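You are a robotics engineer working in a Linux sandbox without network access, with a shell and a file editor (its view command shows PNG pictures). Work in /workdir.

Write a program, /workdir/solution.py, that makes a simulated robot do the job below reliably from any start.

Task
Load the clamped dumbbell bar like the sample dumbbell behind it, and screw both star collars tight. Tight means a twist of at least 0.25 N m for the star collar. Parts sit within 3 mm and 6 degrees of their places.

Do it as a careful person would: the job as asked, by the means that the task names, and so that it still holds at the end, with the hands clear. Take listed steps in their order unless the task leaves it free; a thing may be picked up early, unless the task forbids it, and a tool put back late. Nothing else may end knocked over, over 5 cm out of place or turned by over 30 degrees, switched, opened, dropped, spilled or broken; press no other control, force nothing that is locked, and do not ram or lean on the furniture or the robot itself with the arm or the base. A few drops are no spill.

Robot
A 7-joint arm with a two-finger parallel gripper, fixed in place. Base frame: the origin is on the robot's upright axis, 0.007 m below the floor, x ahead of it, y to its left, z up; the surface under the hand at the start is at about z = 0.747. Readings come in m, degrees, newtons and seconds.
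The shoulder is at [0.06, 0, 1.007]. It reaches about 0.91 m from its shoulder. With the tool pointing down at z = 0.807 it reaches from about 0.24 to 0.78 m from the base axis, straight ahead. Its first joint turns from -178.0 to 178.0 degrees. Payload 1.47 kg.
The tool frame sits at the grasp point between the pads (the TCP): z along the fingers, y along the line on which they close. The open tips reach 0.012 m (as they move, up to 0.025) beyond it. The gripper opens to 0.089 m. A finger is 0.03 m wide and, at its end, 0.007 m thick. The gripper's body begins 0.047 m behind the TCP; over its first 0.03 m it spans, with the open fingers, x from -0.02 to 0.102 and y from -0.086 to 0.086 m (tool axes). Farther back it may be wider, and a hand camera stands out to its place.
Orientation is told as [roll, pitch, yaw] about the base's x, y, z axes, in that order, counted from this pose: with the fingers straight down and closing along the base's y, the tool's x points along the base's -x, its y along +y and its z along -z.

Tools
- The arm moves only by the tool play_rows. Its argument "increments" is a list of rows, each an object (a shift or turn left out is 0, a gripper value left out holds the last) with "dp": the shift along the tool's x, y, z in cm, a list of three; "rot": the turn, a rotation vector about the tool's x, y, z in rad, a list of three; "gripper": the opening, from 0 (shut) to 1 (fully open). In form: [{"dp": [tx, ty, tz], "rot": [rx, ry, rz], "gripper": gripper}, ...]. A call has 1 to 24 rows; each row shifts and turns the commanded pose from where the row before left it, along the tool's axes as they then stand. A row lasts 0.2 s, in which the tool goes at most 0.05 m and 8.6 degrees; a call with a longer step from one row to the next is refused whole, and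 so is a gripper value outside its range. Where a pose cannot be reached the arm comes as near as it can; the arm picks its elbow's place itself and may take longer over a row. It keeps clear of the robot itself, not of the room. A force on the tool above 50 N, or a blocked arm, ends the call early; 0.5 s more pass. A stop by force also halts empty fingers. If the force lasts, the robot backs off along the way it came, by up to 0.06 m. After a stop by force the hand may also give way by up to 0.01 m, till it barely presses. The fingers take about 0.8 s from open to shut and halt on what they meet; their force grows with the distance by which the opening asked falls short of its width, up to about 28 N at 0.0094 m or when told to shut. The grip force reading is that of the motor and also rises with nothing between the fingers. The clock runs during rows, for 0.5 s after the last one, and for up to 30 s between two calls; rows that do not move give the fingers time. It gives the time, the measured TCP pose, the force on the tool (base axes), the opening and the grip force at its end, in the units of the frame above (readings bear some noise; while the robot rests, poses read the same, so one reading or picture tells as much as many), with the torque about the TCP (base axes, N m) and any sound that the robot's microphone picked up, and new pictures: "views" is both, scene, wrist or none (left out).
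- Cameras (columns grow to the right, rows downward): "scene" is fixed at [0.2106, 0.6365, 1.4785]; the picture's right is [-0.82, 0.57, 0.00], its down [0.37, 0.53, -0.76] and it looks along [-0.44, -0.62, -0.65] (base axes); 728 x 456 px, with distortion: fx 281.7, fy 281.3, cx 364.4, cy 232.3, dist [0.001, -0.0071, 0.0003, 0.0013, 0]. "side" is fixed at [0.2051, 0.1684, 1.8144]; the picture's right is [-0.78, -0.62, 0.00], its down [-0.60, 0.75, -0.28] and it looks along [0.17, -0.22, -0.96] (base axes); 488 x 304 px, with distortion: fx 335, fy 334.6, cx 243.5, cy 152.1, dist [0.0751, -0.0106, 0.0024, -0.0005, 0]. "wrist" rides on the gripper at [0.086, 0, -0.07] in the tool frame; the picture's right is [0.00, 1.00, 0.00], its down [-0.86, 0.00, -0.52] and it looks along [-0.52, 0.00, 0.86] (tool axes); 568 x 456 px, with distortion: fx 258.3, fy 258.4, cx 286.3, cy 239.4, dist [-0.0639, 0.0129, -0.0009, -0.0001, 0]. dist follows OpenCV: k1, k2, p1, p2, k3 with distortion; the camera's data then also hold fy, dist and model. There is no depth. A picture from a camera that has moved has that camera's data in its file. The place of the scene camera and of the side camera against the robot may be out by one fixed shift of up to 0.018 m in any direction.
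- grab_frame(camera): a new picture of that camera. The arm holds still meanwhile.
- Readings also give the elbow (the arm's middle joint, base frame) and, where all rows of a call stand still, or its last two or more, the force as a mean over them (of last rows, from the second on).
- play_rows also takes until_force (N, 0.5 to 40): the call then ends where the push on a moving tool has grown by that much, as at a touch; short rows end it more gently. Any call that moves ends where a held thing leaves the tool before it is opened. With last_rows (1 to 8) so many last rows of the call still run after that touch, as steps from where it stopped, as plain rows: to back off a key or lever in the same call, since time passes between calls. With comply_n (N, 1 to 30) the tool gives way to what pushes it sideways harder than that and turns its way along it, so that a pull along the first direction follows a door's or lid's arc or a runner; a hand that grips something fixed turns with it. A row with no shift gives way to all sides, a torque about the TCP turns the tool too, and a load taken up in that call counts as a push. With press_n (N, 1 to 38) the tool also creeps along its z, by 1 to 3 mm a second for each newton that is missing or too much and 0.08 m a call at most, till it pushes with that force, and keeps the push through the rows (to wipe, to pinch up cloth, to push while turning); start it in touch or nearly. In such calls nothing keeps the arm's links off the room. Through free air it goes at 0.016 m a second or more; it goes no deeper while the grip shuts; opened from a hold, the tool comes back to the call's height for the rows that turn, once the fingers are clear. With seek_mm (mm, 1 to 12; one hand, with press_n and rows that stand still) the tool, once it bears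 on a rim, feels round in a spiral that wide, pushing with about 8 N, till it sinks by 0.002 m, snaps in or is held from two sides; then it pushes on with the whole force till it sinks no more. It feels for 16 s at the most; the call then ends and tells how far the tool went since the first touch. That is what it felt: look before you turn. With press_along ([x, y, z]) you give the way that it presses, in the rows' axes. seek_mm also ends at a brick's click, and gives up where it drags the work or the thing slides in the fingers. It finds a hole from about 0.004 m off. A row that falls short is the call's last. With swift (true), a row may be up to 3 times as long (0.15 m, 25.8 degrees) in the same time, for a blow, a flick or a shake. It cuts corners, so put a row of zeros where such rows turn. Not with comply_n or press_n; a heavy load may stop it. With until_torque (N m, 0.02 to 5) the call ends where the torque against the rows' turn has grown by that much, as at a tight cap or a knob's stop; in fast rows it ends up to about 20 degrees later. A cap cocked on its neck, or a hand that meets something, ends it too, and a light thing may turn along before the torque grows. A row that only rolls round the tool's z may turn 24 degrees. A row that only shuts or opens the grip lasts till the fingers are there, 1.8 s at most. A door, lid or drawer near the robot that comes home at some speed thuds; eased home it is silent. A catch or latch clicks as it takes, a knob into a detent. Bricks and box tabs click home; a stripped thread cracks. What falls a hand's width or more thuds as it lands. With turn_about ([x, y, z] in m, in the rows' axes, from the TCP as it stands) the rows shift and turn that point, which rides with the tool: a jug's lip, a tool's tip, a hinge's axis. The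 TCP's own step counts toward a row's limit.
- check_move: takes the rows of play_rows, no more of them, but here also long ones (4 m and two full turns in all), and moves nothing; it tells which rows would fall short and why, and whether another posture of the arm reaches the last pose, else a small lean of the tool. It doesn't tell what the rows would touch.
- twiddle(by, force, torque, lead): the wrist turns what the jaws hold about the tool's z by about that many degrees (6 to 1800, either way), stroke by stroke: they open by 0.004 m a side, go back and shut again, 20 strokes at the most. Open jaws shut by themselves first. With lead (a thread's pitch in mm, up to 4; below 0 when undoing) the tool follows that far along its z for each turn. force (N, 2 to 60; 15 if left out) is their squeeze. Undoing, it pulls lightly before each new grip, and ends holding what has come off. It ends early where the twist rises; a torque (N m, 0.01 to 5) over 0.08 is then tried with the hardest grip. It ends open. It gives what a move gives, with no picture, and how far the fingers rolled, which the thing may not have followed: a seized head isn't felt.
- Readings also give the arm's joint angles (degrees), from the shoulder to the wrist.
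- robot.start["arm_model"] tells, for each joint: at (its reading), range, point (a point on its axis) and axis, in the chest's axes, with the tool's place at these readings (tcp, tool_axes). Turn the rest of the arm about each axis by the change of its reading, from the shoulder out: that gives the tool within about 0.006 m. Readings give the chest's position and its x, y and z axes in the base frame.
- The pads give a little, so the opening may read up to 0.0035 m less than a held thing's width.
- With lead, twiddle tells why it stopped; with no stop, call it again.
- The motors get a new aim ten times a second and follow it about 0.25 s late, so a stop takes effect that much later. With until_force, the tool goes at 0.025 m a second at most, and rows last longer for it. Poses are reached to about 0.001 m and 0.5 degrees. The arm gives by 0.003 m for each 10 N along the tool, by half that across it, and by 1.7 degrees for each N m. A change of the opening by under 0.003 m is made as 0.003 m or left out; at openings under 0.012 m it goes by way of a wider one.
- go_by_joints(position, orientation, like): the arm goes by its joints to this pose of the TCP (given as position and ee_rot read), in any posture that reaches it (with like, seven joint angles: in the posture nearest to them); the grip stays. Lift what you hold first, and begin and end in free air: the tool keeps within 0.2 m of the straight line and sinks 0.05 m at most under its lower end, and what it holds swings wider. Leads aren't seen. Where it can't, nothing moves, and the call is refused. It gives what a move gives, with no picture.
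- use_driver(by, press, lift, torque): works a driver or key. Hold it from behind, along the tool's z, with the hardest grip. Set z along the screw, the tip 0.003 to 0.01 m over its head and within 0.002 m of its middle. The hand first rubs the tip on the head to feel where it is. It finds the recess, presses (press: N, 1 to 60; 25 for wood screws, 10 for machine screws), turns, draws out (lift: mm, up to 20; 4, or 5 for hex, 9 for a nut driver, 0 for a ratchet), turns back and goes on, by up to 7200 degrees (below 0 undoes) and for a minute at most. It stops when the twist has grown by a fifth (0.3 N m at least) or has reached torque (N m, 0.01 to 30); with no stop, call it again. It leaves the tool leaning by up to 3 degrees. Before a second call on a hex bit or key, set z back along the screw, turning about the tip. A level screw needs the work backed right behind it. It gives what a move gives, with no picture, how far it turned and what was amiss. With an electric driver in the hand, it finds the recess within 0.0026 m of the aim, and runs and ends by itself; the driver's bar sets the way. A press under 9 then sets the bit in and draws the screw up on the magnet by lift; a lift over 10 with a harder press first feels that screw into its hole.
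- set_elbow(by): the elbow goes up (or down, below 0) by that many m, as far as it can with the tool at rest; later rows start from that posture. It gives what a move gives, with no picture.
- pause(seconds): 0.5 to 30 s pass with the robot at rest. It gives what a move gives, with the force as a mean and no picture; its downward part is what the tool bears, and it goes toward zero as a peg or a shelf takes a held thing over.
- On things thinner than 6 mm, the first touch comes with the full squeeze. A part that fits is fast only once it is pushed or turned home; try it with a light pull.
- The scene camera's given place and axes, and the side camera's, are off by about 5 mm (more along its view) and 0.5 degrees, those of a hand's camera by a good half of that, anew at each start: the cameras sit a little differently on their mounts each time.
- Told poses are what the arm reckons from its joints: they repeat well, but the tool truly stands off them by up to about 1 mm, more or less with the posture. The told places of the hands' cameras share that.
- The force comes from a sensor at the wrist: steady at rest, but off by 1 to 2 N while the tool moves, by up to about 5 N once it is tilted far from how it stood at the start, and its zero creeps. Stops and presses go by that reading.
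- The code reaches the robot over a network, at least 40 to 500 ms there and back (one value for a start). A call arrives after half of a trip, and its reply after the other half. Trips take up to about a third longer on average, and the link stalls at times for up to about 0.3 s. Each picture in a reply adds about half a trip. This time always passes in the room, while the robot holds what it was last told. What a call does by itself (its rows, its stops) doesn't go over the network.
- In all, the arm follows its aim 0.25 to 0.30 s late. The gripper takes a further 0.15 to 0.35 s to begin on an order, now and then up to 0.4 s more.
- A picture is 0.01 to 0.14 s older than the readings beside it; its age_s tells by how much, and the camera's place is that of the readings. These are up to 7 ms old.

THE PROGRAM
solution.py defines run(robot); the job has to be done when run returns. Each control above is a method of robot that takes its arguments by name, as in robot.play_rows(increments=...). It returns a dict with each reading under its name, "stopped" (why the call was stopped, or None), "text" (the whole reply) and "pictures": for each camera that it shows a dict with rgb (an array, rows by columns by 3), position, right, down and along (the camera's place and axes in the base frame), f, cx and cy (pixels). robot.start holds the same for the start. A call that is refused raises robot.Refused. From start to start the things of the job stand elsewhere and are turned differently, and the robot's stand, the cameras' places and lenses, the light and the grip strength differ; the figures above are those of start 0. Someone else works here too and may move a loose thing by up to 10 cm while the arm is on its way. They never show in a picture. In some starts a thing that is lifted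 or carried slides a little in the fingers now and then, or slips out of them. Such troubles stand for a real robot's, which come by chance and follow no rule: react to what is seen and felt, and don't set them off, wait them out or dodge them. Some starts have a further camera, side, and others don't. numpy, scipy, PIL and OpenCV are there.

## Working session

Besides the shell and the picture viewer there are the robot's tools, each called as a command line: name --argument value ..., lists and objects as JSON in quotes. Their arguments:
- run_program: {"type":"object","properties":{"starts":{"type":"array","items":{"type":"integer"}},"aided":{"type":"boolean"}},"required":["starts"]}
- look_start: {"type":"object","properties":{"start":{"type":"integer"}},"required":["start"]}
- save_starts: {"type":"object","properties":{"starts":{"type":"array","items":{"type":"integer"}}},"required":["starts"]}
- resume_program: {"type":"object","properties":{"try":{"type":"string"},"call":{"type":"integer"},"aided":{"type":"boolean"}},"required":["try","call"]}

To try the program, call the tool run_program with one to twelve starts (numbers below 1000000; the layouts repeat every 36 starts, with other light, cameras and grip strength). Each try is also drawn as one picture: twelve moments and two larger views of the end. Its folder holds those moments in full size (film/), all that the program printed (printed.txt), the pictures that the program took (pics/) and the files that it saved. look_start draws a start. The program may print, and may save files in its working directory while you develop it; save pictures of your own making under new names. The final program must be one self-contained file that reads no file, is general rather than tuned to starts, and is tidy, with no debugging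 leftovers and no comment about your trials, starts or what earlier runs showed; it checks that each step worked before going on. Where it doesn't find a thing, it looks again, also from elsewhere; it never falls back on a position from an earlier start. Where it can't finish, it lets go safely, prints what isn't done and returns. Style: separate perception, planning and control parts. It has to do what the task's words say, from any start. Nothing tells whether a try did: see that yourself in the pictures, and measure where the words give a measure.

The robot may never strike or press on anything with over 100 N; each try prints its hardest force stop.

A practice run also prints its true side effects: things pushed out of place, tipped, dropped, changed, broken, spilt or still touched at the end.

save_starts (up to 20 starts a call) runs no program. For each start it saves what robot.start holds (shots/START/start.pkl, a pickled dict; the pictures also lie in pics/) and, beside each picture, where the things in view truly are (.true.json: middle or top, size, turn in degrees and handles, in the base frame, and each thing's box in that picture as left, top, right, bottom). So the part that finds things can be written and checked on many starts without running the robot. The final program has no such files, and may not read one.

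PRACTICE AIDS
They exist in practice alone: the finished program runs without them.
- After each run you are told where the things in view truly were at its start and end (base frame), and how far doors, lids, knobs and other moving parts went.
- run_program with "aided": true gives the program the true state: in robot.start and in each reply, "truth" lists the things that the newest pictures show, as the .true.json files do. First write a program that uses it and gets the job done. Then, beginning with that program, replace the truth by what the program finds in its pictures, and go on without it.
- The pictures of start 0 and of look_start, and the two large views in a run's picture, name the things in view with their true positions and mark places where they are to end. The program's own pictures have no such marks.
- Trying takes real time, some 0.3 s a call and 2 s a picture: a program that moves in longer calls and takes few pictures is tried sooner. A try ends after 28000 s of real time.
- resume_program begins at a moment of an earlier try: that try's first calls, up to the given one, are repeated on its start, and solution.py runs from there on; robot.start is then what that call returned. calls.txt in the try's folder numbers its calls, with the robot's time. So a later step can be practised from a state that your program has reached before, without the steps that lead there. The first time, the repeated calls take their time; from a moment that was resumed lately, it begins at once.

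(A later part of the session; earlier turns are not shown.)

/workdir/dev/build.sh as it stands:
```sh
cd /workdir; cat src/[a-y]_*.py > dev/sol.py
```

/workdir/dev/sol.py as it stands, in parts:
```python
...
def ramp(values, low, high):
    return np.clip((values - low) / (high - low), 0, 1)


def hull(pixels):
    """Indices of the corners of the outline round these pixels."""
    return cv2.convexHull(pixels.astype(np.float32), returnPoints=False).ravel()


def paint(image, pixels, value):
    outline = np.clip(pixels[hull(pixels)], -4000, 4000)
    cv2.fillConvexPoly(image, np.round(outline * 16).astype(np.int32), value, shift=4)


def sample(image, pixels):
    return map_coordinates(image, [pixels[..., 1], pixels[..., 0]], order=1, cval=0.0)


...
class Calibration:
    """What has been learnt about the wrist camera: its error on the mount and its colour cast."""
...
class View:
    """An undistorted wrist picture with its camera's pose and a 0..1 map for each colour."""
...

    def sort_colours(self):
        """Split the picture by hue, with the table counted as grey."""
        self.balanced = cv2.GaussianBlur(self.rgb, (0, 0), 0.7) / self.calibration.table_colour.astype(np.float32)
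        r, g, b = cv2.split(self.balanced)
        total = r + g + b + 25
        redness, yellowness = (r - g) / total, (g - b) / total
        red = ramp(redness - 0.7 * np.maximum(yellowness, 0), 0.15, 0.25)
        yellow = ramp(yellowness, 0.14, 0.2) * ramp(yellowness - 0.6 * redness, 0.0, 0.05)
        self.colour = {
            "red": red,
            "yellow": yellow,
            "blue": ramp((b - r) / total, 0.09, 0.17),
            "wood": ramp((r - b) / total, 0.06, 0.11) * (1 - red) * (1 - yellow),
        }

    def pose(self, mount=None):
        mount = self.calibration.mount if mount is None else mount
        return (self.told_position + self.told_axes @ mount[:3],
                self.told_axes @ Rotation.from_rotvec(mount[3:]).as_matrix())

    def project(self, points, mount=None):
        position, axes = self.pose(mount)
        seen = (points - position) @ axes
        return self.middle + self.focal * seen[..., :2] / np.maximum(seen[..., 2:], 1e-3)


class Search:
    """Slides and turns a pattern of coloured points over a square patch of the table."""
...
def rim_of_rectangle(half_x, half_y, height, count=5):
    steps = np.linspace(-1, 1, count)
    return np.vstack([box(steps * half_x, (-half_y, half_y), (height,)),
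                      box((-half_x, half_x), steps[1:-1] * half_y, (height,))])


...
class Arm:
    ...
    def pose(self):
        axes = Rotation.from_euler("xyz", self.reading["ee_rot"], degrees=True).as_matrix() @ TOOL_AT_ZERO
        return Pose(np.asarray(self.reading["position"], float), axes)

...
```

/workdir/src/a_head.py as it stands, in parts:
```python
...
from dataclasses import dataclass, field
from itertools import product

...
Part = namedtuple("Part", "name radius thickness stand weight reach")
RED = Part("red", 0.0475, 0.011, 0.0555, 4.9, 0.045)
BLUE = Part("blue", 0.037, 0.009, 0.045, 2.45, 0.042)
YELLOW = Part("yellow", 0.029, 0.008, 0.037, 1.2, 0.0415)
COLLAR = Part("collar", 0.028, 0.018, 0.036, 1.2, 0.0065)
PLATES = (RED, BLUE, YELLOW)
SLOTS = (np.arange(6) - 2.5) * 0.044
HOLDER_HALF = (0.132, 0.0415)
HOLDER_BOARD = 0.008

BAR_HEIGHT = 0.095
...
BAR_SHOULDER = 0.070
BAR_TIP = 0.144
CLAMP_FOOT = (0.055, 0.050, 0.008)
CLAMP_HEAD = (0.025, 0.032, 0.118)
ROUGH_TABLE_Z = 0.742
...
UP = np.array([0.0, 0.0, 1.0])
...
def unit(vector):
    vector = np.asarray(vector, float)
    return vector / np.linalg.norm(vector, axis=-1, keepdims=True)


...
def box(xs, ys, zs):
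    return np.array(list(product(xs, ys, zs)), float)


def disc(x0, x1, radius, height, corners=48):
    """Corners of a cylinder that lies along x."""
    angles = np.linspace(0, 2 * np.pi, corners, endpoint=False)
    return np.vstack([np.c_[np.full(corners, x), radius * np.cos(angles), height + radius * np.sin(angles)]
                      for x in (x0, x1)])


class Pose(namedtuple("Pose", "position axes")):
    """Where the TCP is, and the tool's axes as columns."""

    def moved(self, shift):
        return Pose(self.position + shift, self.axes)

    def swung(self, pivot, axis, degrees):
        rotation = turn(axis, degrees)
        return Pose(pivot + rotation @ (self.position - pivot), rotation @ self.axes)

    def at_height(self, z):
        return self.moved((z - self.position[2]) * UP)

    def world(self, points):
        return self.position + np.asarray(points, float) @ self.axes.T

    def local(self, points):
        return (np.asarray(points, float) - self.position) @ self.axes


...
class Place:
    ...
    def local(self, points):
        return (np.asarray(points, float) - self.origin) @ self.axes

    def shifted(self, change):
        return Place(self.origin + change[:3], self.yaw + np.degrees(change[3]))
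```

View /workdir/tmp/a.png

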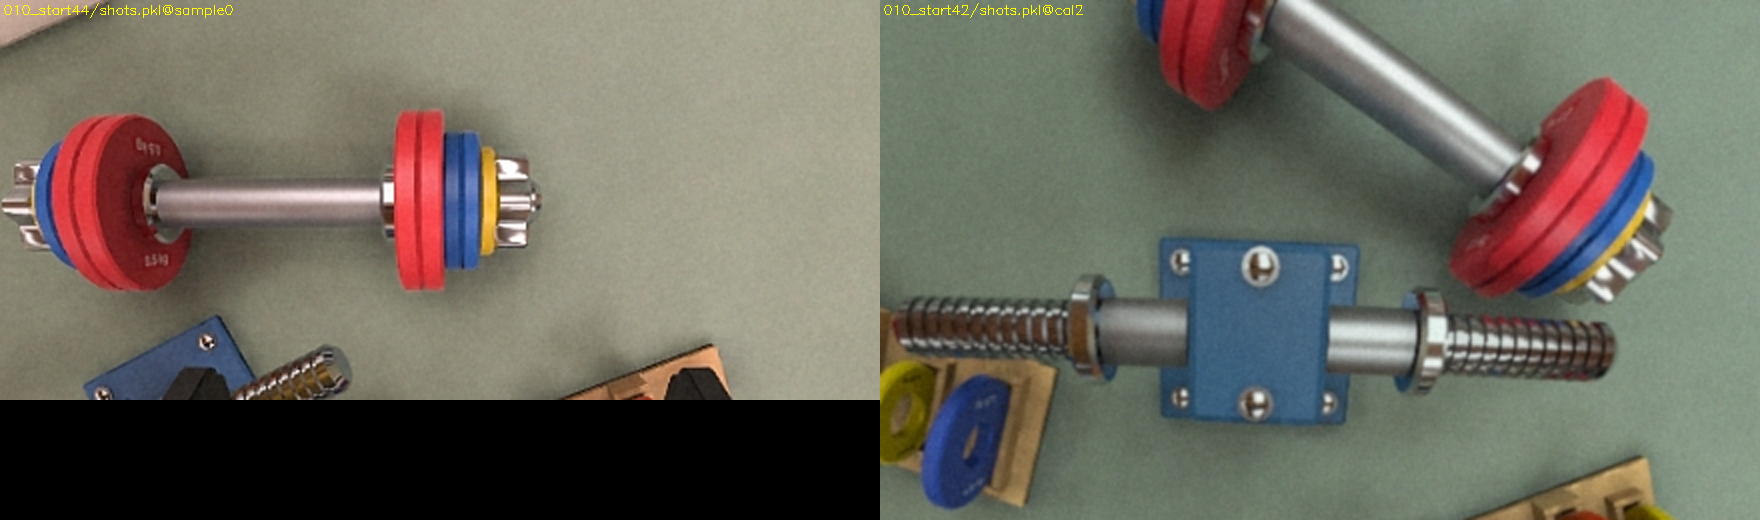

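```bash
cd /workdir && python - <<'E'
p='src/a_head.py'; s=open(p).read()
a=s.index('def disc('); b=s.index('class Pose(')
s=s[:a]+'''def block(half_x, half_y, bottom, top, bevel=0.0):
    """Corners of an upright block with bevelled edges."""
    sizes = np.array([half_x, half_y, (top - bottom) / 2]) - bevel * (1 - np.eye(3))
    return np.vstack([box(*np.outer(size, (-1, 1))) for size in sizes]) + (top + bottom) / 2 * UP


def ring(x, radius, height, angles):
    """Points on a circle round an axis along x; the angles count from the top."""
    angles = np.radians(angles)
    return np.c_[np.full(len(angles), x), radius * np.sin(angles), height + radius * np.cos(angles)]


def disc(x0, x1, radius, height, bevel=0.001):
    """Corners of a cylinder with bevelled edges that lies along x."""
    x0, x1 = sorted((x0, x1))
    return np.vstack([ring(x, r, height, np.arange(0, 360, 7.5)) for x, r in
                      ((x0, radius - bevel), (x0 + bevel, radius), (x1 - bevel, radius), (x1, radius - bevel))])


'''+s[b:]
open(p,'w').write(s)
p='src/b_percept.py'; s=open(p).read()
a=s.index('    def sort_colours'); b=s.index('    def pose(self')
s=s[:a]+'''    def sort_colours(self):
        """Split the picture by hue, with the table counted as grey."""
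        r, g, b = cv2.split(cv2.GaussianBlur(self.rgb, (0, 0), 0.7) / self.calibration.table_colour.astype(np.float32))
        total = r + g + b + 25
        redness, yellowness, warmth = (r - g) / total, (g - b) / total, (r - b) / total
        self.tint = {"red": redness - 0.7 * np.maximum(yellowness, 0), "yellow": yellowness,
                     "blue": -warmth, "wood": warmth}
        red = ramp(self.tint["red"], 0.15, 0.25)
        yellow = ramp(yellowness, 0.14, 0.2) * ramp(yellowness - 0.6 * redness, 0.0, 0.05)
        blue = ramp(-warmth, 0.09, 0.17)
        plate = np.minimum(red + yellow + blue, 1)
        wood = ramp(warmth, 0.06, 0.11) * (1 - plate)
        self.colour = {"red": red, "yellow": yellow, "blue": blue, "plate": plate, "wood": wood, "any": plate + wood}

'''+s[b:]
open(p,'w').write(s)
E
cat > src/c_fit.py <<'E'


def upper_rim(part, x, height):
    return ring(x, part.radius - 0.005, height, np.linspace(-80, 80, 7))


def holder_pattern(search, yaw):
    half_x, half_y = HOLDER_HALF
    plates = [np.max([search.share(plate.name, upper_rim(plate, x, plate.stand), yaw) for plate in PLATES], axis=0)
              for x in SLOTS]
    board = box(np.linspace(0.006 - half_x, half_x - 0.006, 13), np.linspace(0.006 - half_y, half_y - 0.006, 3),
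                (HOLDER_BOARD,))
    around = rim_of_rectangle(half_x + 0.008, half_y + 0.008, HOLDER_BOARD, 9)
    return (0.3 * np.mean(plates, axis=0) + 0.4 * search.share("wood", board, yaw)
            + 0.5 * search.share("any", board, yaw) - 0.5 * search.share("any", around, yaw)
            - 0.5 * search.share("wood", around, yaw))


def sample_pattern(search, yaw):
    ends = [search.share("plate", np.vstack([upper_rim(BLUE, side * (BAR_SHOULDER + depth), RED.radius)
                                             for depth in (0.004, 0.012)]), yaw) for side in (-1, 1)]
    handle = box(np.linspace(-0.06, 0.06, 9), (-0.02, 0.02), (RED.radius, 1.8 * RED.radius))
    return np.minimum(*ends) - search.share("any", handle, yaw)


# A convex piece of a thing. With no colour it only hides others; below floor its outline is hidden.
Solid = namedtuple("Solid", "corners colour floor", defaults=(None, -np.inf))


def part_solid(part, x, height, floor=-np.inf):
    corners = disc(x - part.thickness / 2, x + part.thickness / 2, part.radius, height)
    return Solid(corners, part.name if part in PLATES else None, floor)


def bar_solids(height, loads):
    solids = []
    for side, load in loads.items():
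        solids += [Solid(disc(side * start, side * end, radius, height)) for start, end, radius in BAR_SECTIONS]
        for part, outer in zip(load, BAR_SHOULDER + np.cumsum([part.thickness for part in load])):
            solids.append(part_solid(part, side * (outer - part.thickness / 2), height))
    return solids


@dataclass
class Sample:
    """loads holds, for the ends -1 and 1, the parts from the inside out."""
    place: Place
    loads: dict = field(default_factory=lambda: {-1: [], 1: []})

    def solids(self):
        return bar_solids(RED.radius, self.loads)


class Clamp(Sample):
    def solids(self):
        return [Solid(block(*CLAMP_FOOT[:2], 0, CLAMP_FOOT[2], CLAMP_BEVEL), "blue"),
                Solid(block(*CLAMP_HEAD[:2], CLAMP_NECK, CLAMP_HEAD[2], CLAMP_BEVEL), "blue", BAR_HEIGHT),
                Solid(block(*CLAMP_HEAD[:2], CLAMP_FOOT[2], CLAMP_NECK)),
                *bar_solids(BAR_HEIGHT, self.loads)]


@dataclass
class Holder:
    """parts holds the part in each slot, or None."""
    place: Place
    parts: list = field(default_factory=lambda: [None] * len(SLOTS))

    def solids(self):
        return [Solid(block(*HOLDER_HALF, 0.002, HOLDER_BOARD), "wood"),
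                *(part_solid(part, x, part.stand, HOLDER_WALLS) for x, part in zip(SLOTS, self.parts) if part)]


# Points of a thing's outline in its own axes, their normals in the picture, and where the picture shows them.
Edges = namedtuple("Edges", "view thing points normals pixels found")


def outline_points(corners, pixels):
    """Evenly spaced points round a solid's outline, with their outward normals in the picture."""
    first = hull(pixels)
    second = np.roll(first, -1)
    sides = pixels[second] - pixels[first]
    ends = np.r_[0, np.cumsum(np.linalg.norm(sides, axis=1))]
    side, share = np.divmod(np.interp(np.arange(0, min(ends[-1], 3000), 3), ends, np.arange(len(ends))), 1)
    side = side.astype(int)
    normals = unit(sides[side] @ [[0, -1], [1, 0]])
    normals *= np.sign(np.sum(normals * (pixels[first[side]] - pixels.mean(0)), axis=1, keepdims=True))
    return corners[first[side]] + share[:, None] * (corners[second] - corners[first])[side], normals


def find_step(image, pixels, normals, span):
    """Along each normal, how far off the steepest fall of the image lies, and whether there is one."""
    offsets = np.arange(-span - 1, span + 1.01, 0.5)
    lines = pixels[:, None] + offsets[:, None] * normals[:, None]
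    profile = np.mean([sample(image, lines + aside * normals[:, None, ::-1] * (1, -1)) for aside in (-1, 0, 1)], 0)
    fall = profile[:, :-4] - profile[:, 4:]
    best = np.argmax(fall * (1 - 0.4 * (offsets[2:-2] / span) ** 2), axis=1).clip(1, fall.shape[1] - 2)
    before, peak, after = (fall[np.arange(len(best)), best + k] for k in (-1, 0, 1))
    nudge = (after - before) / np.maximum(2 * (2 * peak - before - after), 1e-6)
    return offsets[best + 2] + 0.5 * nudge.clip(-1, 1), (peak > 0.035) & (np.abs(nudge) <= 1.5)


def find_edges(view, things, span):
    """Look within span pixels of each outline that should be in sight for the edge of its colour."""
    camera, axes = view.pose()
    pieces = []
    for thing in things:
        for solid in thing.solids():
            world = thing.place.world(solid.corners)
            if ((world - camera) @ axes[:, 2]).min() > 0.02:
                is_flat = np.ptp(solid.corners[:, 2]) < 0.012
                pieces.append((is_flat + np.linalg.norm(world.mean(0) - camera), thing, solid, view.project(world)))
    pieces.sort(key=lambda piece: -piece[0])
    owner = np.zeros(view.clear.shape, np.uint8)
    for number, piece in enumerate(pieces, 1):
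        paint(owner, piece[3], number)
    colours = np.array(["table"] + [str(piece[2].colour) for piece in pieces])

    def owner_at(at):
        return map_coordinates(owner, at[:, ::-1].T, order=0)

    for number, (_, thing, solid, corner_pixels) in enumerate(pieces, 1):
        if solid.colour is None:
            continue
        points, normals = outline_points(solid.corners, corner_pixels)
        pixels = view.project(thing.place.world(points))
        shown = (points[:, 2] > solid.floor) & (owner_at(pixels - 2 * normals) == number)
        for beyond in (-3, 2, 4):
            shown &= sample(view.clear, pixels + beyond * normals) > 0.99
        shown &= ~np.isin(colours[owner_at(pixels + 3 * normals)], (solid.colour, "None"))
        if shown.any():
            offsets, found = find_step(view.tint[solid.colour], pixels[shown], normals[shown], span)
            yield Edges(view, thing, points[shown], normals[shown], pixels[shown] + offsets[:, None] * normals[shown],
                        found)


def misfit(edges, place, mount):
    return np.sum((edges.pixels - edges.view.project(place.world(edges.points), mount)) * edges.normals, axis=1)


def fit(views, things, others=(), calibrate=False):
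    """Shift and turn the things till their outlines lie on the pictures' edges.

    With calibrate the table's height and the camera's error on its mount are fitted too.
    Returns, for each thing, the share of its outline that the pictures bear out.
    """
    calibration = views[0].calibration
    scales = np.r_[np.tile((0.02, 0.02, 0.2), len(things)), (0.02, *[0.003] * 3, *[0.006] * 3) * calibrate]
    for span in (8, 5, 3, 3):
        edges = [(index, piece) for view in views for piece in find_edges(view, [*things, *others], span)
                 for index, thing in enumerate(things) if piece.thing is thing]

        def apply(values):
            moves, common = np.split(np.r_[values * scales, np.zeros(7)], [3 * len(things)])
            return ([thing.place.shifted(np.array([x, y, common[0], yaw]))
                     for thing, (x, y, yaw) in zip(things, moves.reshape(-1, 3))], calibration.mount + common[1:7])

        def residuals(values):
            places, mount = apply(values)
            priors = [0.1 * values, mount / scales[-6:]] if calibrate else [0.1 * values]
            return np.concatenate([misfit(piece, places[index], mount)[piece.found] for index, piece in edges] + priors)

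        places, calibration.mount = apply(least_squares(residuals, np.zeros(len(scales)), loss="cauchy",
                                                        f_scale=span / 6, max_nfev=15).x)
        for thing, place in zip(things, places):
            thing.place = place
    borne_out = [[[False]] for _ in things]
    for index, piece in edges:
        borne_out[index].append(piece.found & (np.abs(misfit(piece, places[index], calibration.mount)) < 1.5))
    return [float(np.mean(np.concatenate(flags))) for flags in borne_out]


def table_colour(views, middle):
    """The colour cast, from the commonest colour round this point of the table."""
    steps = np.linspace(-0.2, 0.2, 30)
    colours = []
    for view in views:
        pixels = view.project(middle + box(steps, steps, (0,)))
        pixels = pixels[sample(view.clear, pixels) > 0.99].astype(int)
        colours.append(view.rgb[pixels[:, 1], pixels[:, 0]] + 1)
    colours = np.vstack(colours)
    return np.median(colours / colours.mean(1, keepdims=True), axis=0)


def seen_share(views, colour, points):
    """The share of these points that show the colour, as far as they are in sight."""
    shown = sum(np.sum(sample(view.colour[colour] * view.clear, view.project(points)), -1) for view in views)
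    return shown / (0.01 + sum(np.sum(sample(view.clear, view.project(points)), -1) for view in views))


def read_slots(views, place):
    """The part that stands in each slot of a holder."""
    parts = []
    for x in SLOTS:
        shares = {plate: seen_share(views, plate.name, place.world(upper_rim(plate, x, plate.stand)))
                  for plate in PLATES}
        shares[COLLAR] = 0.8 - 0.8 * seen_share(views, "any", place.world(upper_rim(COLLAR, x, COLLAR.stand)))
        best = max(shares, key=shares.get)
        parts.append(best if shares[best] > 0.45 else None)
    return parts


def read_load(view, place, side):
    """The plates on one end of the sample, seen edge on; None where the widths don't add up."""
    step = 0.0005
    xs = side * np.arange(BAR_SHOULDER - 0.012, BAR_TIP, step)
    camera = place.local(view.pose()[0])
    facing = np.degrees(np.arctan2(camera[1], camera[2] - RED.radius)) + np.linspace(-35, 35, 9)
    shares = np.array([seen_share([view], plate.name, place.world([ring(x, plate.radius, RED.radius, facing)
                                                                   for x in xs])) for plate in PLATES])
    load = []
    for index, run in groupby(np.where(shares.max(0) > 0.3, shares.argmax(0), -1)):
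        length = step * len(list(run))
        if index >= 0 and length > 0.003:
            count = length / PLATES[index].thickness
            if abs(count - round(count)) > 0.33:
                return None
            load += [PLATES[index]] * round(count)
    return load or None
E
sed -i 's/^from itertools import product/from itertools import groupby, product/; s/^HOLDER_BOARD = 0.008/HOLDER_BOARD = 0.008\nHOLDER_WALLS = 0.028/; s/^CLAMP_HEAD = .*/CLAMP_HEAD = (0.025, 0.032, 0.118)\nCLAMP_NECK = 0.072\nCLAMP_BEVEL = 0.002\nBAR_SECTIONS = ((0.026, 0.062, 0.0145), (0.062, BAR_SHOULDER, 0.022), (BAR_SHOULDER, BAR_TIP, BAR_RADIUS))/' src/a_head.py
cat > dev/draw.py <<'E'
import cv2,numpy as np
def draw(sol,v,things,sc=2,span=3):
    im=cv2.resize(np.clip(v.rgb,0,255).astype(np.uint8)[:,:,::-1],None,fx=sc,fy=sc,interpolation=cv2.INTER_CUBIC)
    for e in sol.find_edges(v,things,span):
        m=sol.misfit(e,e.thing.place,None); P=v.project(e.thing.place.world(e.points))
        for p,f,d in zip(P,e.found,m):
            c=(0,0,0) if not f else (0,255,0) if abs(d)<0.6 else (255,0,255) if d>0 else (255,255,0)
            cv2.circle(im,tuple(np.round(((p+0.5)*sc-0.5)*16).astype(int)),20,c,-1,cv2.LINE_AA,4)
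    return im
def montage(ims,cols,out):
    h=max(i.shape[0] for i in ims); w=max(i.shape[1] for i in ims)
    ims=[cv2.copyMakeBorder(i,0,h-i.shape[0],0,w-i.shape[1],0) for i in ims]
    while len(ims)%cols: ims.append(np.zeros_like(ims[0]))
    cv2.imwrite(out,np.vstack([np.hstack(ims[i:i+cols]) for i in range(0,len(ims),cols)]))
E
cat > dev/t1.py <<'E'
import sys,pickle,time,glob; sys.path.insert(0,'dev')
import sol; from sol import *; from draw import *
np.set_printoptions(suppress=True,linewidth=200,precision=2)
res={}
for f in sys.argv[1:]:
    S=pickle.load(open(f,'rb'))['shots']; cal=Calibration(); t0=time.time()
    V={k:View(d,d['width'],cal) for k,d in S.items()}; vs=list(V.values())
    T={}
    for d in S.values():
        for t in d['truth']['things'] if isinstance(d['truth'],dict) else d['truth']: T[t['name'],tuple(t['centre'])]=t
    mid=V['survey'].pose()[0]*[1.3,1.3,0]+[0,0,ROUGH_TABLE_Z]
    cal.table_colour=table_colour([V['survey']],mid)
    for v in vs: v.sort_colours()
    r=Search([V['survey']],mid,0.3,0.005).best(clamp_pattern,np.arange(0,180,6),2); print(f,cal.table_colour,[round(x[0],2) for x in r])
    (sc,pl),=Search(vs[:6],r[0][1].origin,0.03,0.003).best(clamp_pattern,np.arange(0,180,3))
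    clamp=Clamp(pl); q=fit(vs[:6],[clamp],calibrate=True); print(' clamp',sc,q,1000*clamp.place.origin,round(clamp.place.yaw,2),1000*cal.mount[:3],np.degrees(cal.mount[3:]),round(time.time()-t0,1))
    se=Search(vs[:6],clamp.place.origin,0.4,0.004)
    H=se.best(holder_pattern,np.arange(0,180,3),3); Sm=se.best(sample_pattern,np.arange(0,180,3),2)
    print(' holders',[(round(s,2),p.origin,p.yaw) for s,p in H]); print(' sample',[(round(s,2),p.origin,p.yaw) for s,p in Sm],round(time.time()-t0,1))
    hs=[Holder(p,read_slots([V['survey']],p)) for s,p in H[:2]]
    for h in hs: print('  ',[p and p.name for p in h.parts])
    sm=Sample(Sm[0][1])
    for k in V:
        if 'sample' in k:
            side=np.sign(sm.place.local(V[k].pose()[0])[0]); l=read_load(V[k],sm.place,side); print('  load',l and [p.name for p in l])
    q=fit(vs,[clamp]+hs,calibrate=True); print(' all',np.array(q),1000*clamp.place.origin,round(clamp.place.yaw,2),1000*cal.mount[:3],np.degrees(cal.mount[3:]),round(time.time()-t0,1))
    for h in hs:
        E=[]
        for x,p in zip(SLOTS,h.parts):
            if p is None: continue
            c=h.place.world([x,0,p.stand]); k=min(T,key=lambda k:np.linalg.norm(c-k[1])); E.append(1000*(c-k[1])@h.place.axes)
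        print('   err',np.mean(E,0),np.abs(E).max(0))
    res[f]=(cal,[clamp]+hs)
    if len(sys.argv)==2: montage([draw(sol,V[k],[clamp]+hs)[:620] for k in ['survey','cal0','cal2','cal3']],2,'tmp/a.png')
pickle.dump(res,open('tmp/fits.pkl','wb'))
E
sh dev/build.sh; python dev/t1.py runs/010_start56/shots.pkl
```

```text
runs/010_start56/shots.pkl [0.89 1.06 1.05] [0.71, 0.28]
 clamp 0.7178158164024353 [0.9547038327526133] [402.08 380.98 744.02] 132.34 [ 0.18  1.33 -1.36] [0.05 0.01 0.03] 0.3
 holders [(0.71, array([0.47, 0.18, 0.74]), np.int64(150)), (0.59, array([0.22, 0.49, 0.74]), np.int64(138)), (0.41, array([0.33, 0.41, 0.74]), np.int64(141))]
 sample [(0.9, array([0.59, 0.39, 0.74]), np.int64(138)), (0.74, array([0.57, 0.24, 0.74]), np.int64(57))] 1.0
   ['yellow', 'red', 'blue', 'collar', 'red', 'blue']
   ['blue', 'yellow', 'red', 'collar', 'blue', 'red']
 all [0.96 0.69 0.73] [401.96 380.95 743.28] 132.16 [0.16 0.99 0.13] [ 0.02 -0.01  0.18] 3.1
   err [ 1.84 -2.58  0.95] [2.08 2.8  1.28]
   err [1.05 0.7  0.95] [1.46 1.31 1.28]
```

View /workdir/tmp/a.png

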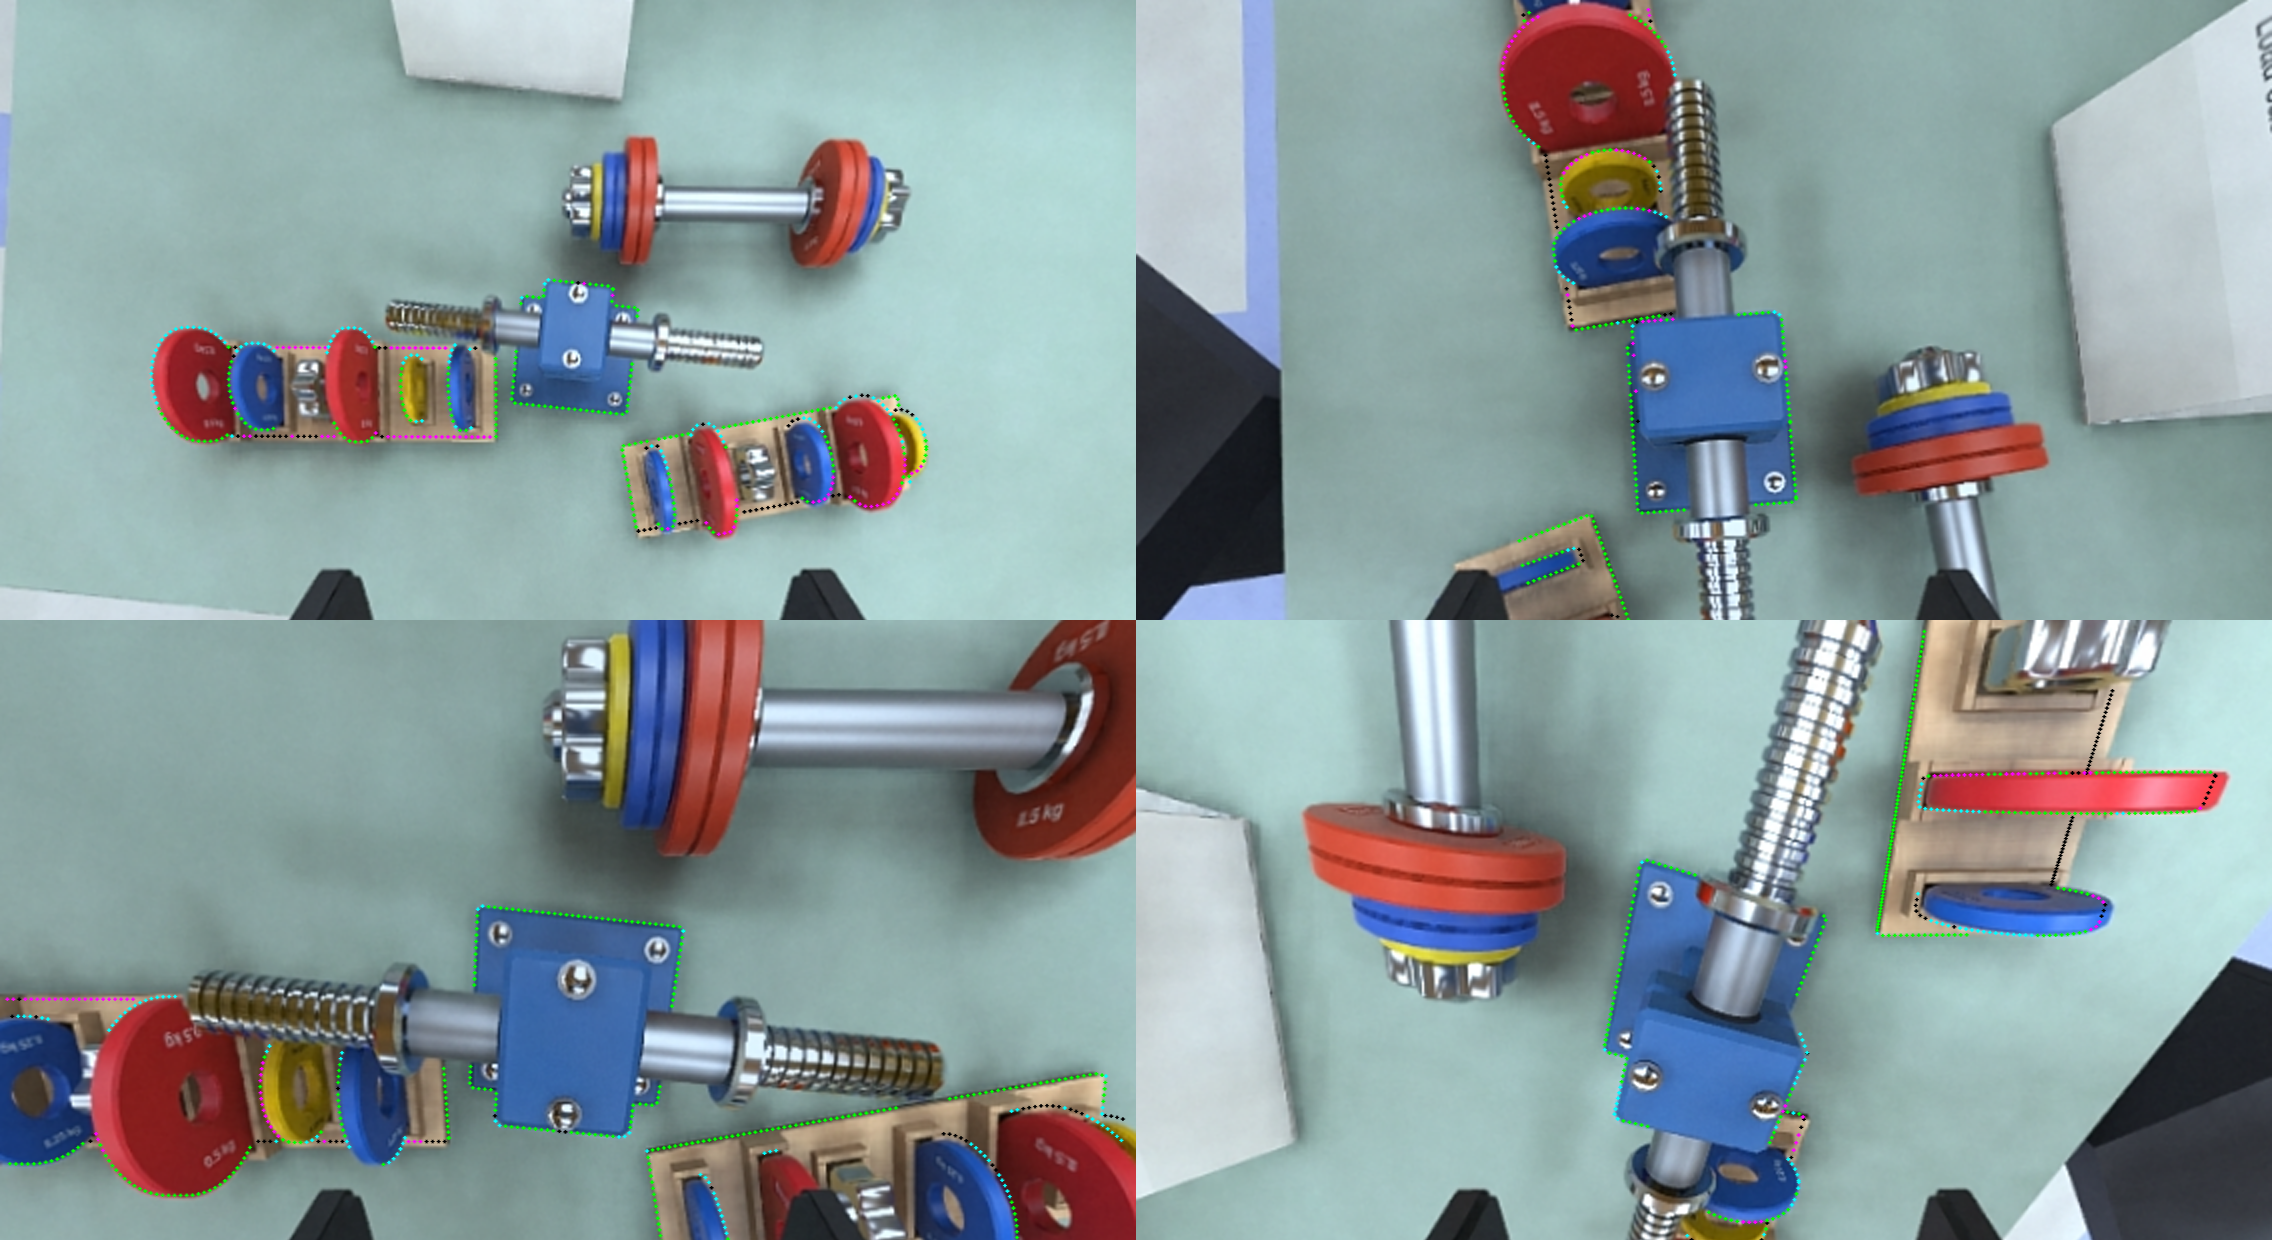

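```bash
cd /workdir && sed -i 's/^HOLDER_HALF = .*/HOLDER_HALF = (0.132, 0.0455)/' src/a_head.py && python - <<'E'
p='src/c_fit.py'; s=open(p).read()
s=s.replace('''    return np.minimum(*ends) - search.share("any", handle, yaw)''','''    around = box((-0.1, -0.08, -0.06, 0.06, 0.08, 0.1), (-0.04, 0, 0.04), (HOLDER_BOARD,))
    return np.minimum(*ends) - search.share("any", handle, yaw) - search.share("wood", around, yaw)''')
open(p,'w').write(s)
E
sh dev/build.sh; python dev/t1.py runs/010_start*/shots.pkl
cat > dev/t2.py <<'E'
# learn dimensions
import sys,pickle,time,glob; sys.path.insert(0,'dev')
import sol; from sol import *
np.set_printoptions(suppress=True,linewidth=200,precision=2)
res=pickle.load(open('tmp/fits.pkl','rb'))
rows={}
for f,(cal,things) in res.items():
    S=pickle.load(open(f,'rb'))['shots']
    for k,d in S.items():
        v=View(d,d['width'],cal)
        for e in find_edges(v,things,3):
            pl=e.thing.place; m=misfit(e,pl,None); P=e.points
            J=np.array([np.sum((v.project(pl.world(P+0.001*a))-v.project(pl.world(P)))*e.normals,1) for a in np.eye(3)]).T
            one=np.ones(len(P))
            if isinstance(e.thing,Clamp) or P[:,2].max()<0.02:
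                key='board' if isinstance(e.thing,Holder) else 'foot' if P[:,2].max()<0.02 else 'head'
                top=P[:,2]>(0.0045 if key!='head' else 0.11)
                A=np.c_[J[:,0]*np.sign(P[:,0]),J[:,1]*np.sign(P[:,1]),J[:,2]*top,J[:,2]*~top,one]
            else:
                i=np.argmin(abs(SLOTS-P[:,0].mean())); part=e.thing.parts[i]; key=part.name
                Q=P-[SLOTS[i],0,part.stand]; rad=unit(Q*[0,1,1])
                A=np.c_[J[:,0]*np.sign(Q[:,0]),np.sum(J*rad,1),J[:,2],0*one,one]
            rows.setdefault(key,[]).append(np.c_[A,m][e.found])
for k,r in rows.items():
    r=np.vstack(r)
    for n in (4,5):
        x=least_squares(lambda x:np.r_[r[:,:n]@x-r[:,-1],x],np.zeros(n),loss='cauchy',f_scale=0.5)
        print(k,len(r),x.x,'mad',np.median(abs(x.fun)).round(3))
E
python dev/t2.py
```

```text
runs/010_start37/shots.pkl [0.96 1.07 0.97] [0.46, 0.24]
 clamp 0.5683686137199402 [0.9306049822064056] [533.45   9.61 745.46] 81.58 [ 0.99 -0.1  -3.44] [-0.13  0.01 -0.02] 0.4
 holders [(0.77, array([0.45, 0.17, 0.75]), np.int64(72)), (0.74, array([ 0.36, -0.15,  0.75]), np.int64(111)), (0.37, array([ 0.36, -0.29,  0.75]), np.int64(48))]
 sample [(0.85, array([ 0.63, -0.12,  0.75]), np.int64(78)), (0.38, array([ 0.29, -0.19,  0.75]), np.int64(150))] 1.1
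   ['blue', 'yellow', 'red', 'collar', 'blue', 'red']
   ['yellow', 'red', 'blue', 'collar', 'red', 'blue']
  load None
  load ['red', 'red', 'blue', 'blue', 'yellow']
 all [0.92 0.94 0.88] [533.3    9.63 743.87] 81.68 [ 0.69  0.15 -2.9 ] [-0.09  0.08 -0.11] 2.9
   err [-0.39 -0.01 -0.3 ] [0.66 0.49 0.63]
   err [-0.08  0.11 -0.3 ] [0.49 0.47 0.63]
runs/010_start39/shots.pkl [1.03 1.03 0.94] [0.61, 0.28]
 clamp 0.5841097831726074 [0.9558573853989814] [331.88 618.34 749.64] 144.44 [ 3.08 -3.26  0.34] [-0.43  0.1   0.15] 0.4
 holders [(0.77, array([0.17, 0.6 , 0.75]), np.int64(129)), (0.74, array([0.46, 0.39, 0.75]), np.int64(153)), (0.43, array([0.29, 0.59, 0.75]), np.int64(36))]
 sample [(0.8, array([0.39, 0.83, 0.75]), np.int64(144)), (0.45, array([0.48, 0.25, 0.75]), np.int64(69))] 1.0
   ['blue', 'yellow', 'red', 'collar', 'blue', 'red']
   ['yellow', 'red', 'blue', 'collar', 'red', 'blue']
 all [0.95 0.95 0.94] [331.89 618.35 749.05] 144.38 [ 3.21 -2.76  1.06] [-0.29  0.08  0.21] 2.2
   err [ 0.12 -0.89  0.72] [0.59 1.4  1.05]
   err [-0.79 -0.11  0.72] [1.2  0.48 1.05]
runs/010_start42/shots.pkl [0.98 1.08 0.94] [0.52, 0.27]
 clamp 0.5633254647254944 [0.9469026548672567] [600.59 402.95 732.04] 124.35 [ 0.32  0.57 -2.33] [0.29 0.02 0.37] 0.3
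 holders [(0.78, array([0.55, 0.2 , 0.73]), np.int64(147)), (0.71, array([0.43, 0.6 , 0.73]), np.int64(105)), (0.48, array([0.48, 0.01, 0.73]), np.int64(126))]
 sample [(0.91, array([0.72, 0.42, 0.73]), np.int64(99)), (0.48, array([0.56, 0.08, 0.73]), np.int64(54))] 1.0
   ['yellow', 'red', 'blue', 'collar', 'red', 'blue']
   ['blue', 'yellow', 'red', 'collar', 'blue', 'red']
 all [0.95 0.93 0.89] [600.48 403.14 731.05] 124.55 [ 0.18  0.39 -1.9 ] [0.28 0.06 0.25] 2.2
   err [ 0.35  0.15 -0.12] [0.76 0.42 0.45]
   err [ 0.16  0.43 -0.12] [0.34 0.85 0.45]
runs/010_start44/shots.pkl [1.06 1.04 0.91] [0.58, 0.25]
 clamp 0.5364446640014648 [0.9544303797468354] [506.39 191.46 733.13] 103.98 [2.38 1.93 4.33] [ 0.04 -0.01 -0.12] 0.3
 holders [(0.75, array([ 0.41, -0.04,  0.73]), np.int64(99)), (0.69, array([0.27, 0.32, 0.73]), np.int64(96)), (0.48, array([ 0.28, -0.21,  0.73]), np.int64(105))]
 sample [(0.86, array([0.63, 0.08, 0.73]), np.int64(75)), (0.45, array([ 0.38, -0.2 ,  0.73]), np.int64(63))] 1.0
   ['yellow', 'red', 'blue', 'collar', 'red', 'blue']
   ['collar', 'collar', 'collar', 'collar', 'blue', 'red']
  load ['red', 'red', 'blue', 'blue', 'yellow']
  load ['red', 'red', 'blue', 'blue', 'yellow']
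 all [0.95 0.95 0.9 ] [506.55 190.83 732.11] 103.86 [2.   0.65 5.95] [-0.12  0.02  0.06] 2.3
   err [-0.09 -0.41 -0.05] [0.59 0.77 0.39]
   err [-0.43 -0.35 -4.97] [ 0.86  0.84 19.89]
runs/010_start48/shots.pkl [1.09 1.01 0.89] [0.59, 0.28]
 clamp 0.6509266495704651 [0.9674657534246576] [379.8  482.75 746.2 ] 141.41 [ 0.41 -1.   -0.23] [0.05 0.26 0.21] 0.3
 holders [(0.75, array([0.18, 0.52, 0.75]), np.int64(135)), (0.59, array([0.51, 0.29, 0.75]), np.int64(135)), (0.37, array([0.3 , 0.09, 0.75]), np.int64(3))]
 sample [(0.85, array([0.52, 0.53, 0.75]), np.int64(117)), (0.6, array([0.45, 0.22, 0.75]), np.int64(45))] 0.9
   ['blue', 'yellow', 'red', 'collar', 'blue', 'red']
   ['yellow', 'red', 'blue', 'collar', 'red', 'blue']
 all [0.97 0.94 0.89] [379.81 482.74 745.55] 141.6 [ 0.32 -0.39  0.85] [0.2  0.29 0.11] 2.2
   err [ 0.08 -0.39  0.38] [0.4  0.85 0.55]
   err [0.11 0.01 0.38] [0.34 0.59 0.55]
runs/010_start56/shots.pkl [0.89 1.06 1.05] [0.71, 0.28]
 clamp 0.7178158164024353 [0.9547038327526133] [402.08 380.98 744.02] 132.34 [ 0.18  1.33 -1.36] [0.05 0.01 0.03] 0.3
 holders [(0.74, array([0.47, 0.18, 0.74]), np.int64(150)), (0.64, array([0.22, 0.49, 0.74]), np.int64(138)), (0.4, array([0.32, 0.4 , 0.74]), np.int64(141))]
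 sample [(0.87, array([0.59, 0.39, 0.74]), np.int64(138)), (0.53, array([0.57, 0.24, 0.74]), np.int64(54))] 0.9
   ['yellow', 'red', 'blue', 'collar', 'red', 'blue']
   ['blue', 'yellow', 'red', 'collar', 'blue', 'red']
 all [0.97 0.97 0.95] [401.99 380.93 743.77] 132.21 [ 0.36  1.27 -0.61] [ 0.05 -0.02  0.11] 2.2
   err [1.45 0.71 1.43] [1.68 1.1  1.77]
   err [1.25 1.54 1.43] [1.66 2.01 1.77]
board 7237 [ 0.56  0.18 -0.42  0.64] mad 0.196
board 7237 [ 0.08 -0.29 -0.38  0.72  0.4 ] mad 0.186
foot 2629 [-0.09  0.07 -0.11  0.81] mad 0.166
foot 2629 [-0.16 -0.   -0.11  0.8   0.06] mad 0.166
yellow 1176 [ 0.27 -1.47  1.21  0.  ] mad 0.491
yellow 1176 [-0.07 -2.03  1.36  0.    0.55] mad 0.482
red 4555 [-0.1  -0.75  1.02  0.  ] mad 0.357
red 4555 [ 0.28 -0.05  0.83  0.   -0.69] mad 0.336
blue 4192 [-0.24 -1.16  1.17  0.  ] mad 0.429
blue 4192 [-0.15 -1.04  1.13  0.   -0.13] mad 0.428
head 1236 [-0.53 -0.59  1.76  0.  ] mad 0.397
head 1236 [-1.48 -1.5   1.43  0.    1.24] mad 0.355
```

```bash
cd /workdir && sed -i 's/"red", 0.0475/"red", 0.047/; s/"blue", 0.037/"blue", 0.036/; s/"yellow", 0.029/"yellow", 0.028/; s/^CLAMP_HEAD = .*/CLAMP_HEAD = (0.024, 0.031, 0.121)/' src/a_head.py && sh dev/build.sh; python dev/t1.py runs/010_start*/shots.pkl | grep -v -e holders -e sample -e "\['"; python dev/t2.py
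```

```text
runs/010_start37/shots.pkl [0.96 1.07 0.97] [0.47, 0.26]
 clamp 0.5316699743270874 [0.9483985765124555] [533.4    9.56 744.81] 81.6 [ 0.58 -0.03 -2.92] [-0.11  0.07  0.05] 0.4
  load None
 all [0.95 0.96 0.92] [533.35   9.61 744.4 ] 81.67 [ 0.61  0.1  -3.02] [-0.1   0.09 -0.09] 2.7
   err [-0.26 -0.19  0.23] [0.53 0.67 0.4 ]
   err [-0.09 -0.08  0.23] [0.5  0.32 0.4 ]
runs/010_start39/shots.pkl [1.03 1.03 0.94] [0.62, 0.29]
 clamp 0.5698283314704895 [0.967409948542024] [331.84 618.22 748.84] 144.32 [ 3.63 -2.77  0.97] [-0.34 -0.01  0.26] 0.4
 all [0.97 0.94 0.93] [331.88 618.26 749.28] 144.36 [ 3.41 -2.69  1.49] [-0.28  0.04  0.24] 2.0
   err [ 0.11 -1.14  0.95] [0.57 1.62 1.28]
   err [-0.56 -0.21  0.95] [0.97 0.47 1.28]
runs/010_start42/shots.pkl [0.98 1.08 0.94] [0.54, 0.27]
 clamp 0.5430707335472107 [0.9349736379613357] [600.56 402.83 731.41] 124.35 [ 0.37  0.09 -1.89] [0.22 0.01 0.38] 0.3
 all [0.94 0.94 0.9 ] [600.47 402.97 731.37] 124.49 [ 0.19  0.23 -1.66] [0.27 0.06 0.26] 2.1
   err [ 0.32 -0.01  0.2 ] [0.73 0.25 0.37]
   err [0.17 0.26 0.2 ] [0.35 0.68 0.37]
runs/010_start44/shots.pkl [1.06 1.04 0.91] [0.56, 0.25]
 clamp 0.5144854187965393 [0.9900497512437811] [506.9  191.63 732.48] 103.82 [2.15 1.3  3.46] [-0.08  0.02  0.01] 0.3
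 all [0.96 0.95 0.91] [506.45 190.63 732.75] 103.84 [2.18 0.65 5.92] [-0.14 -0.01  0.05] 2.1
   err [-0.14 -0.44  0.58] [0.64 0.81 0.75]
   err [-0.66 -0.43 -4.33] [ 1.09  0.93 19.25]
runs/010_start48/shots.pkl [1.09 1.01 0.89] [0.61, 0.28]
 clamp 0.6465430855751038 [0.9778911564625851] [379.79 482.77 745.32] 141.51 [ 0.5  -0.69  0.74] [0.13 0.26 0.1 ] 0.3
 all [0.98 0.94 0.89] [379.83 482.74 745.59] 141.59 [ 0.43 -0.27  1.43] [0.25 0.28 0.09] 2.2
   err [-0.07 -0.47  0.42] [0.3  0.86 0.59]
   err [ 0.18 -0.06  0.42] [0.42 0.58 0.59]
runs/010_start56/shots.pkl [0.89 1.06 1.05] [0.68, 0.29]
 clamp 0.6850851774215698 [0.9689119170984456] [402.1  381.05 743.65] 132.39 [ 0.14  1.52 -0.75] [ 0.11  0.03 -0.04] 0.3
 all [0.98 0.97 0.94] [402.01 381.09 744.02] 132.15 [ 0.5   1.41 -0.24] [ 0.09 -0.06  0.13] 2.2
   err [1.59 0.5  1.69] [1.82 0.82 2.02]
   err [1.2  1.45 1.69] [1.6  1.85 2.02]
board 7290 [ 0.57  0.11 -0.59  0.4 ] mad 0.196
board 7290 [ 0.08 -0.37 -0.56  0.51  0.42] mad 0.181
foot 2693 [-0.15  0.01 -0.38  0.34] mad 0.168
foot 2693 [-0.24 -0.07 -0.38  0.32  0.07] mad 0.168
yellow 1168 [ 0.19 -0.5   0.77  0.  ] mad 0.473
yellow 1168 [-0.15 -1.08  0.91  0.    0.58] mad 0.458
red 4538 [-0.09 -0.32  0.6   0.  ] mad 0.348
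red 4538 [ 0.28  0.33  0.43  0.   -0.65] mad 0.324
blue 4119 [-0.27 -0.18  0.75  0.  ] mad 0.388
blue 4119 [-0.24 -0.14  0.74  0.   -0.04] mad 0.388
head 1217 [ 0.22  0.19 -1.    0.  ] mad 0.365
head 1217 [-0.58 -0.59 -1.46 -0.    1.16] mad 0.336
```

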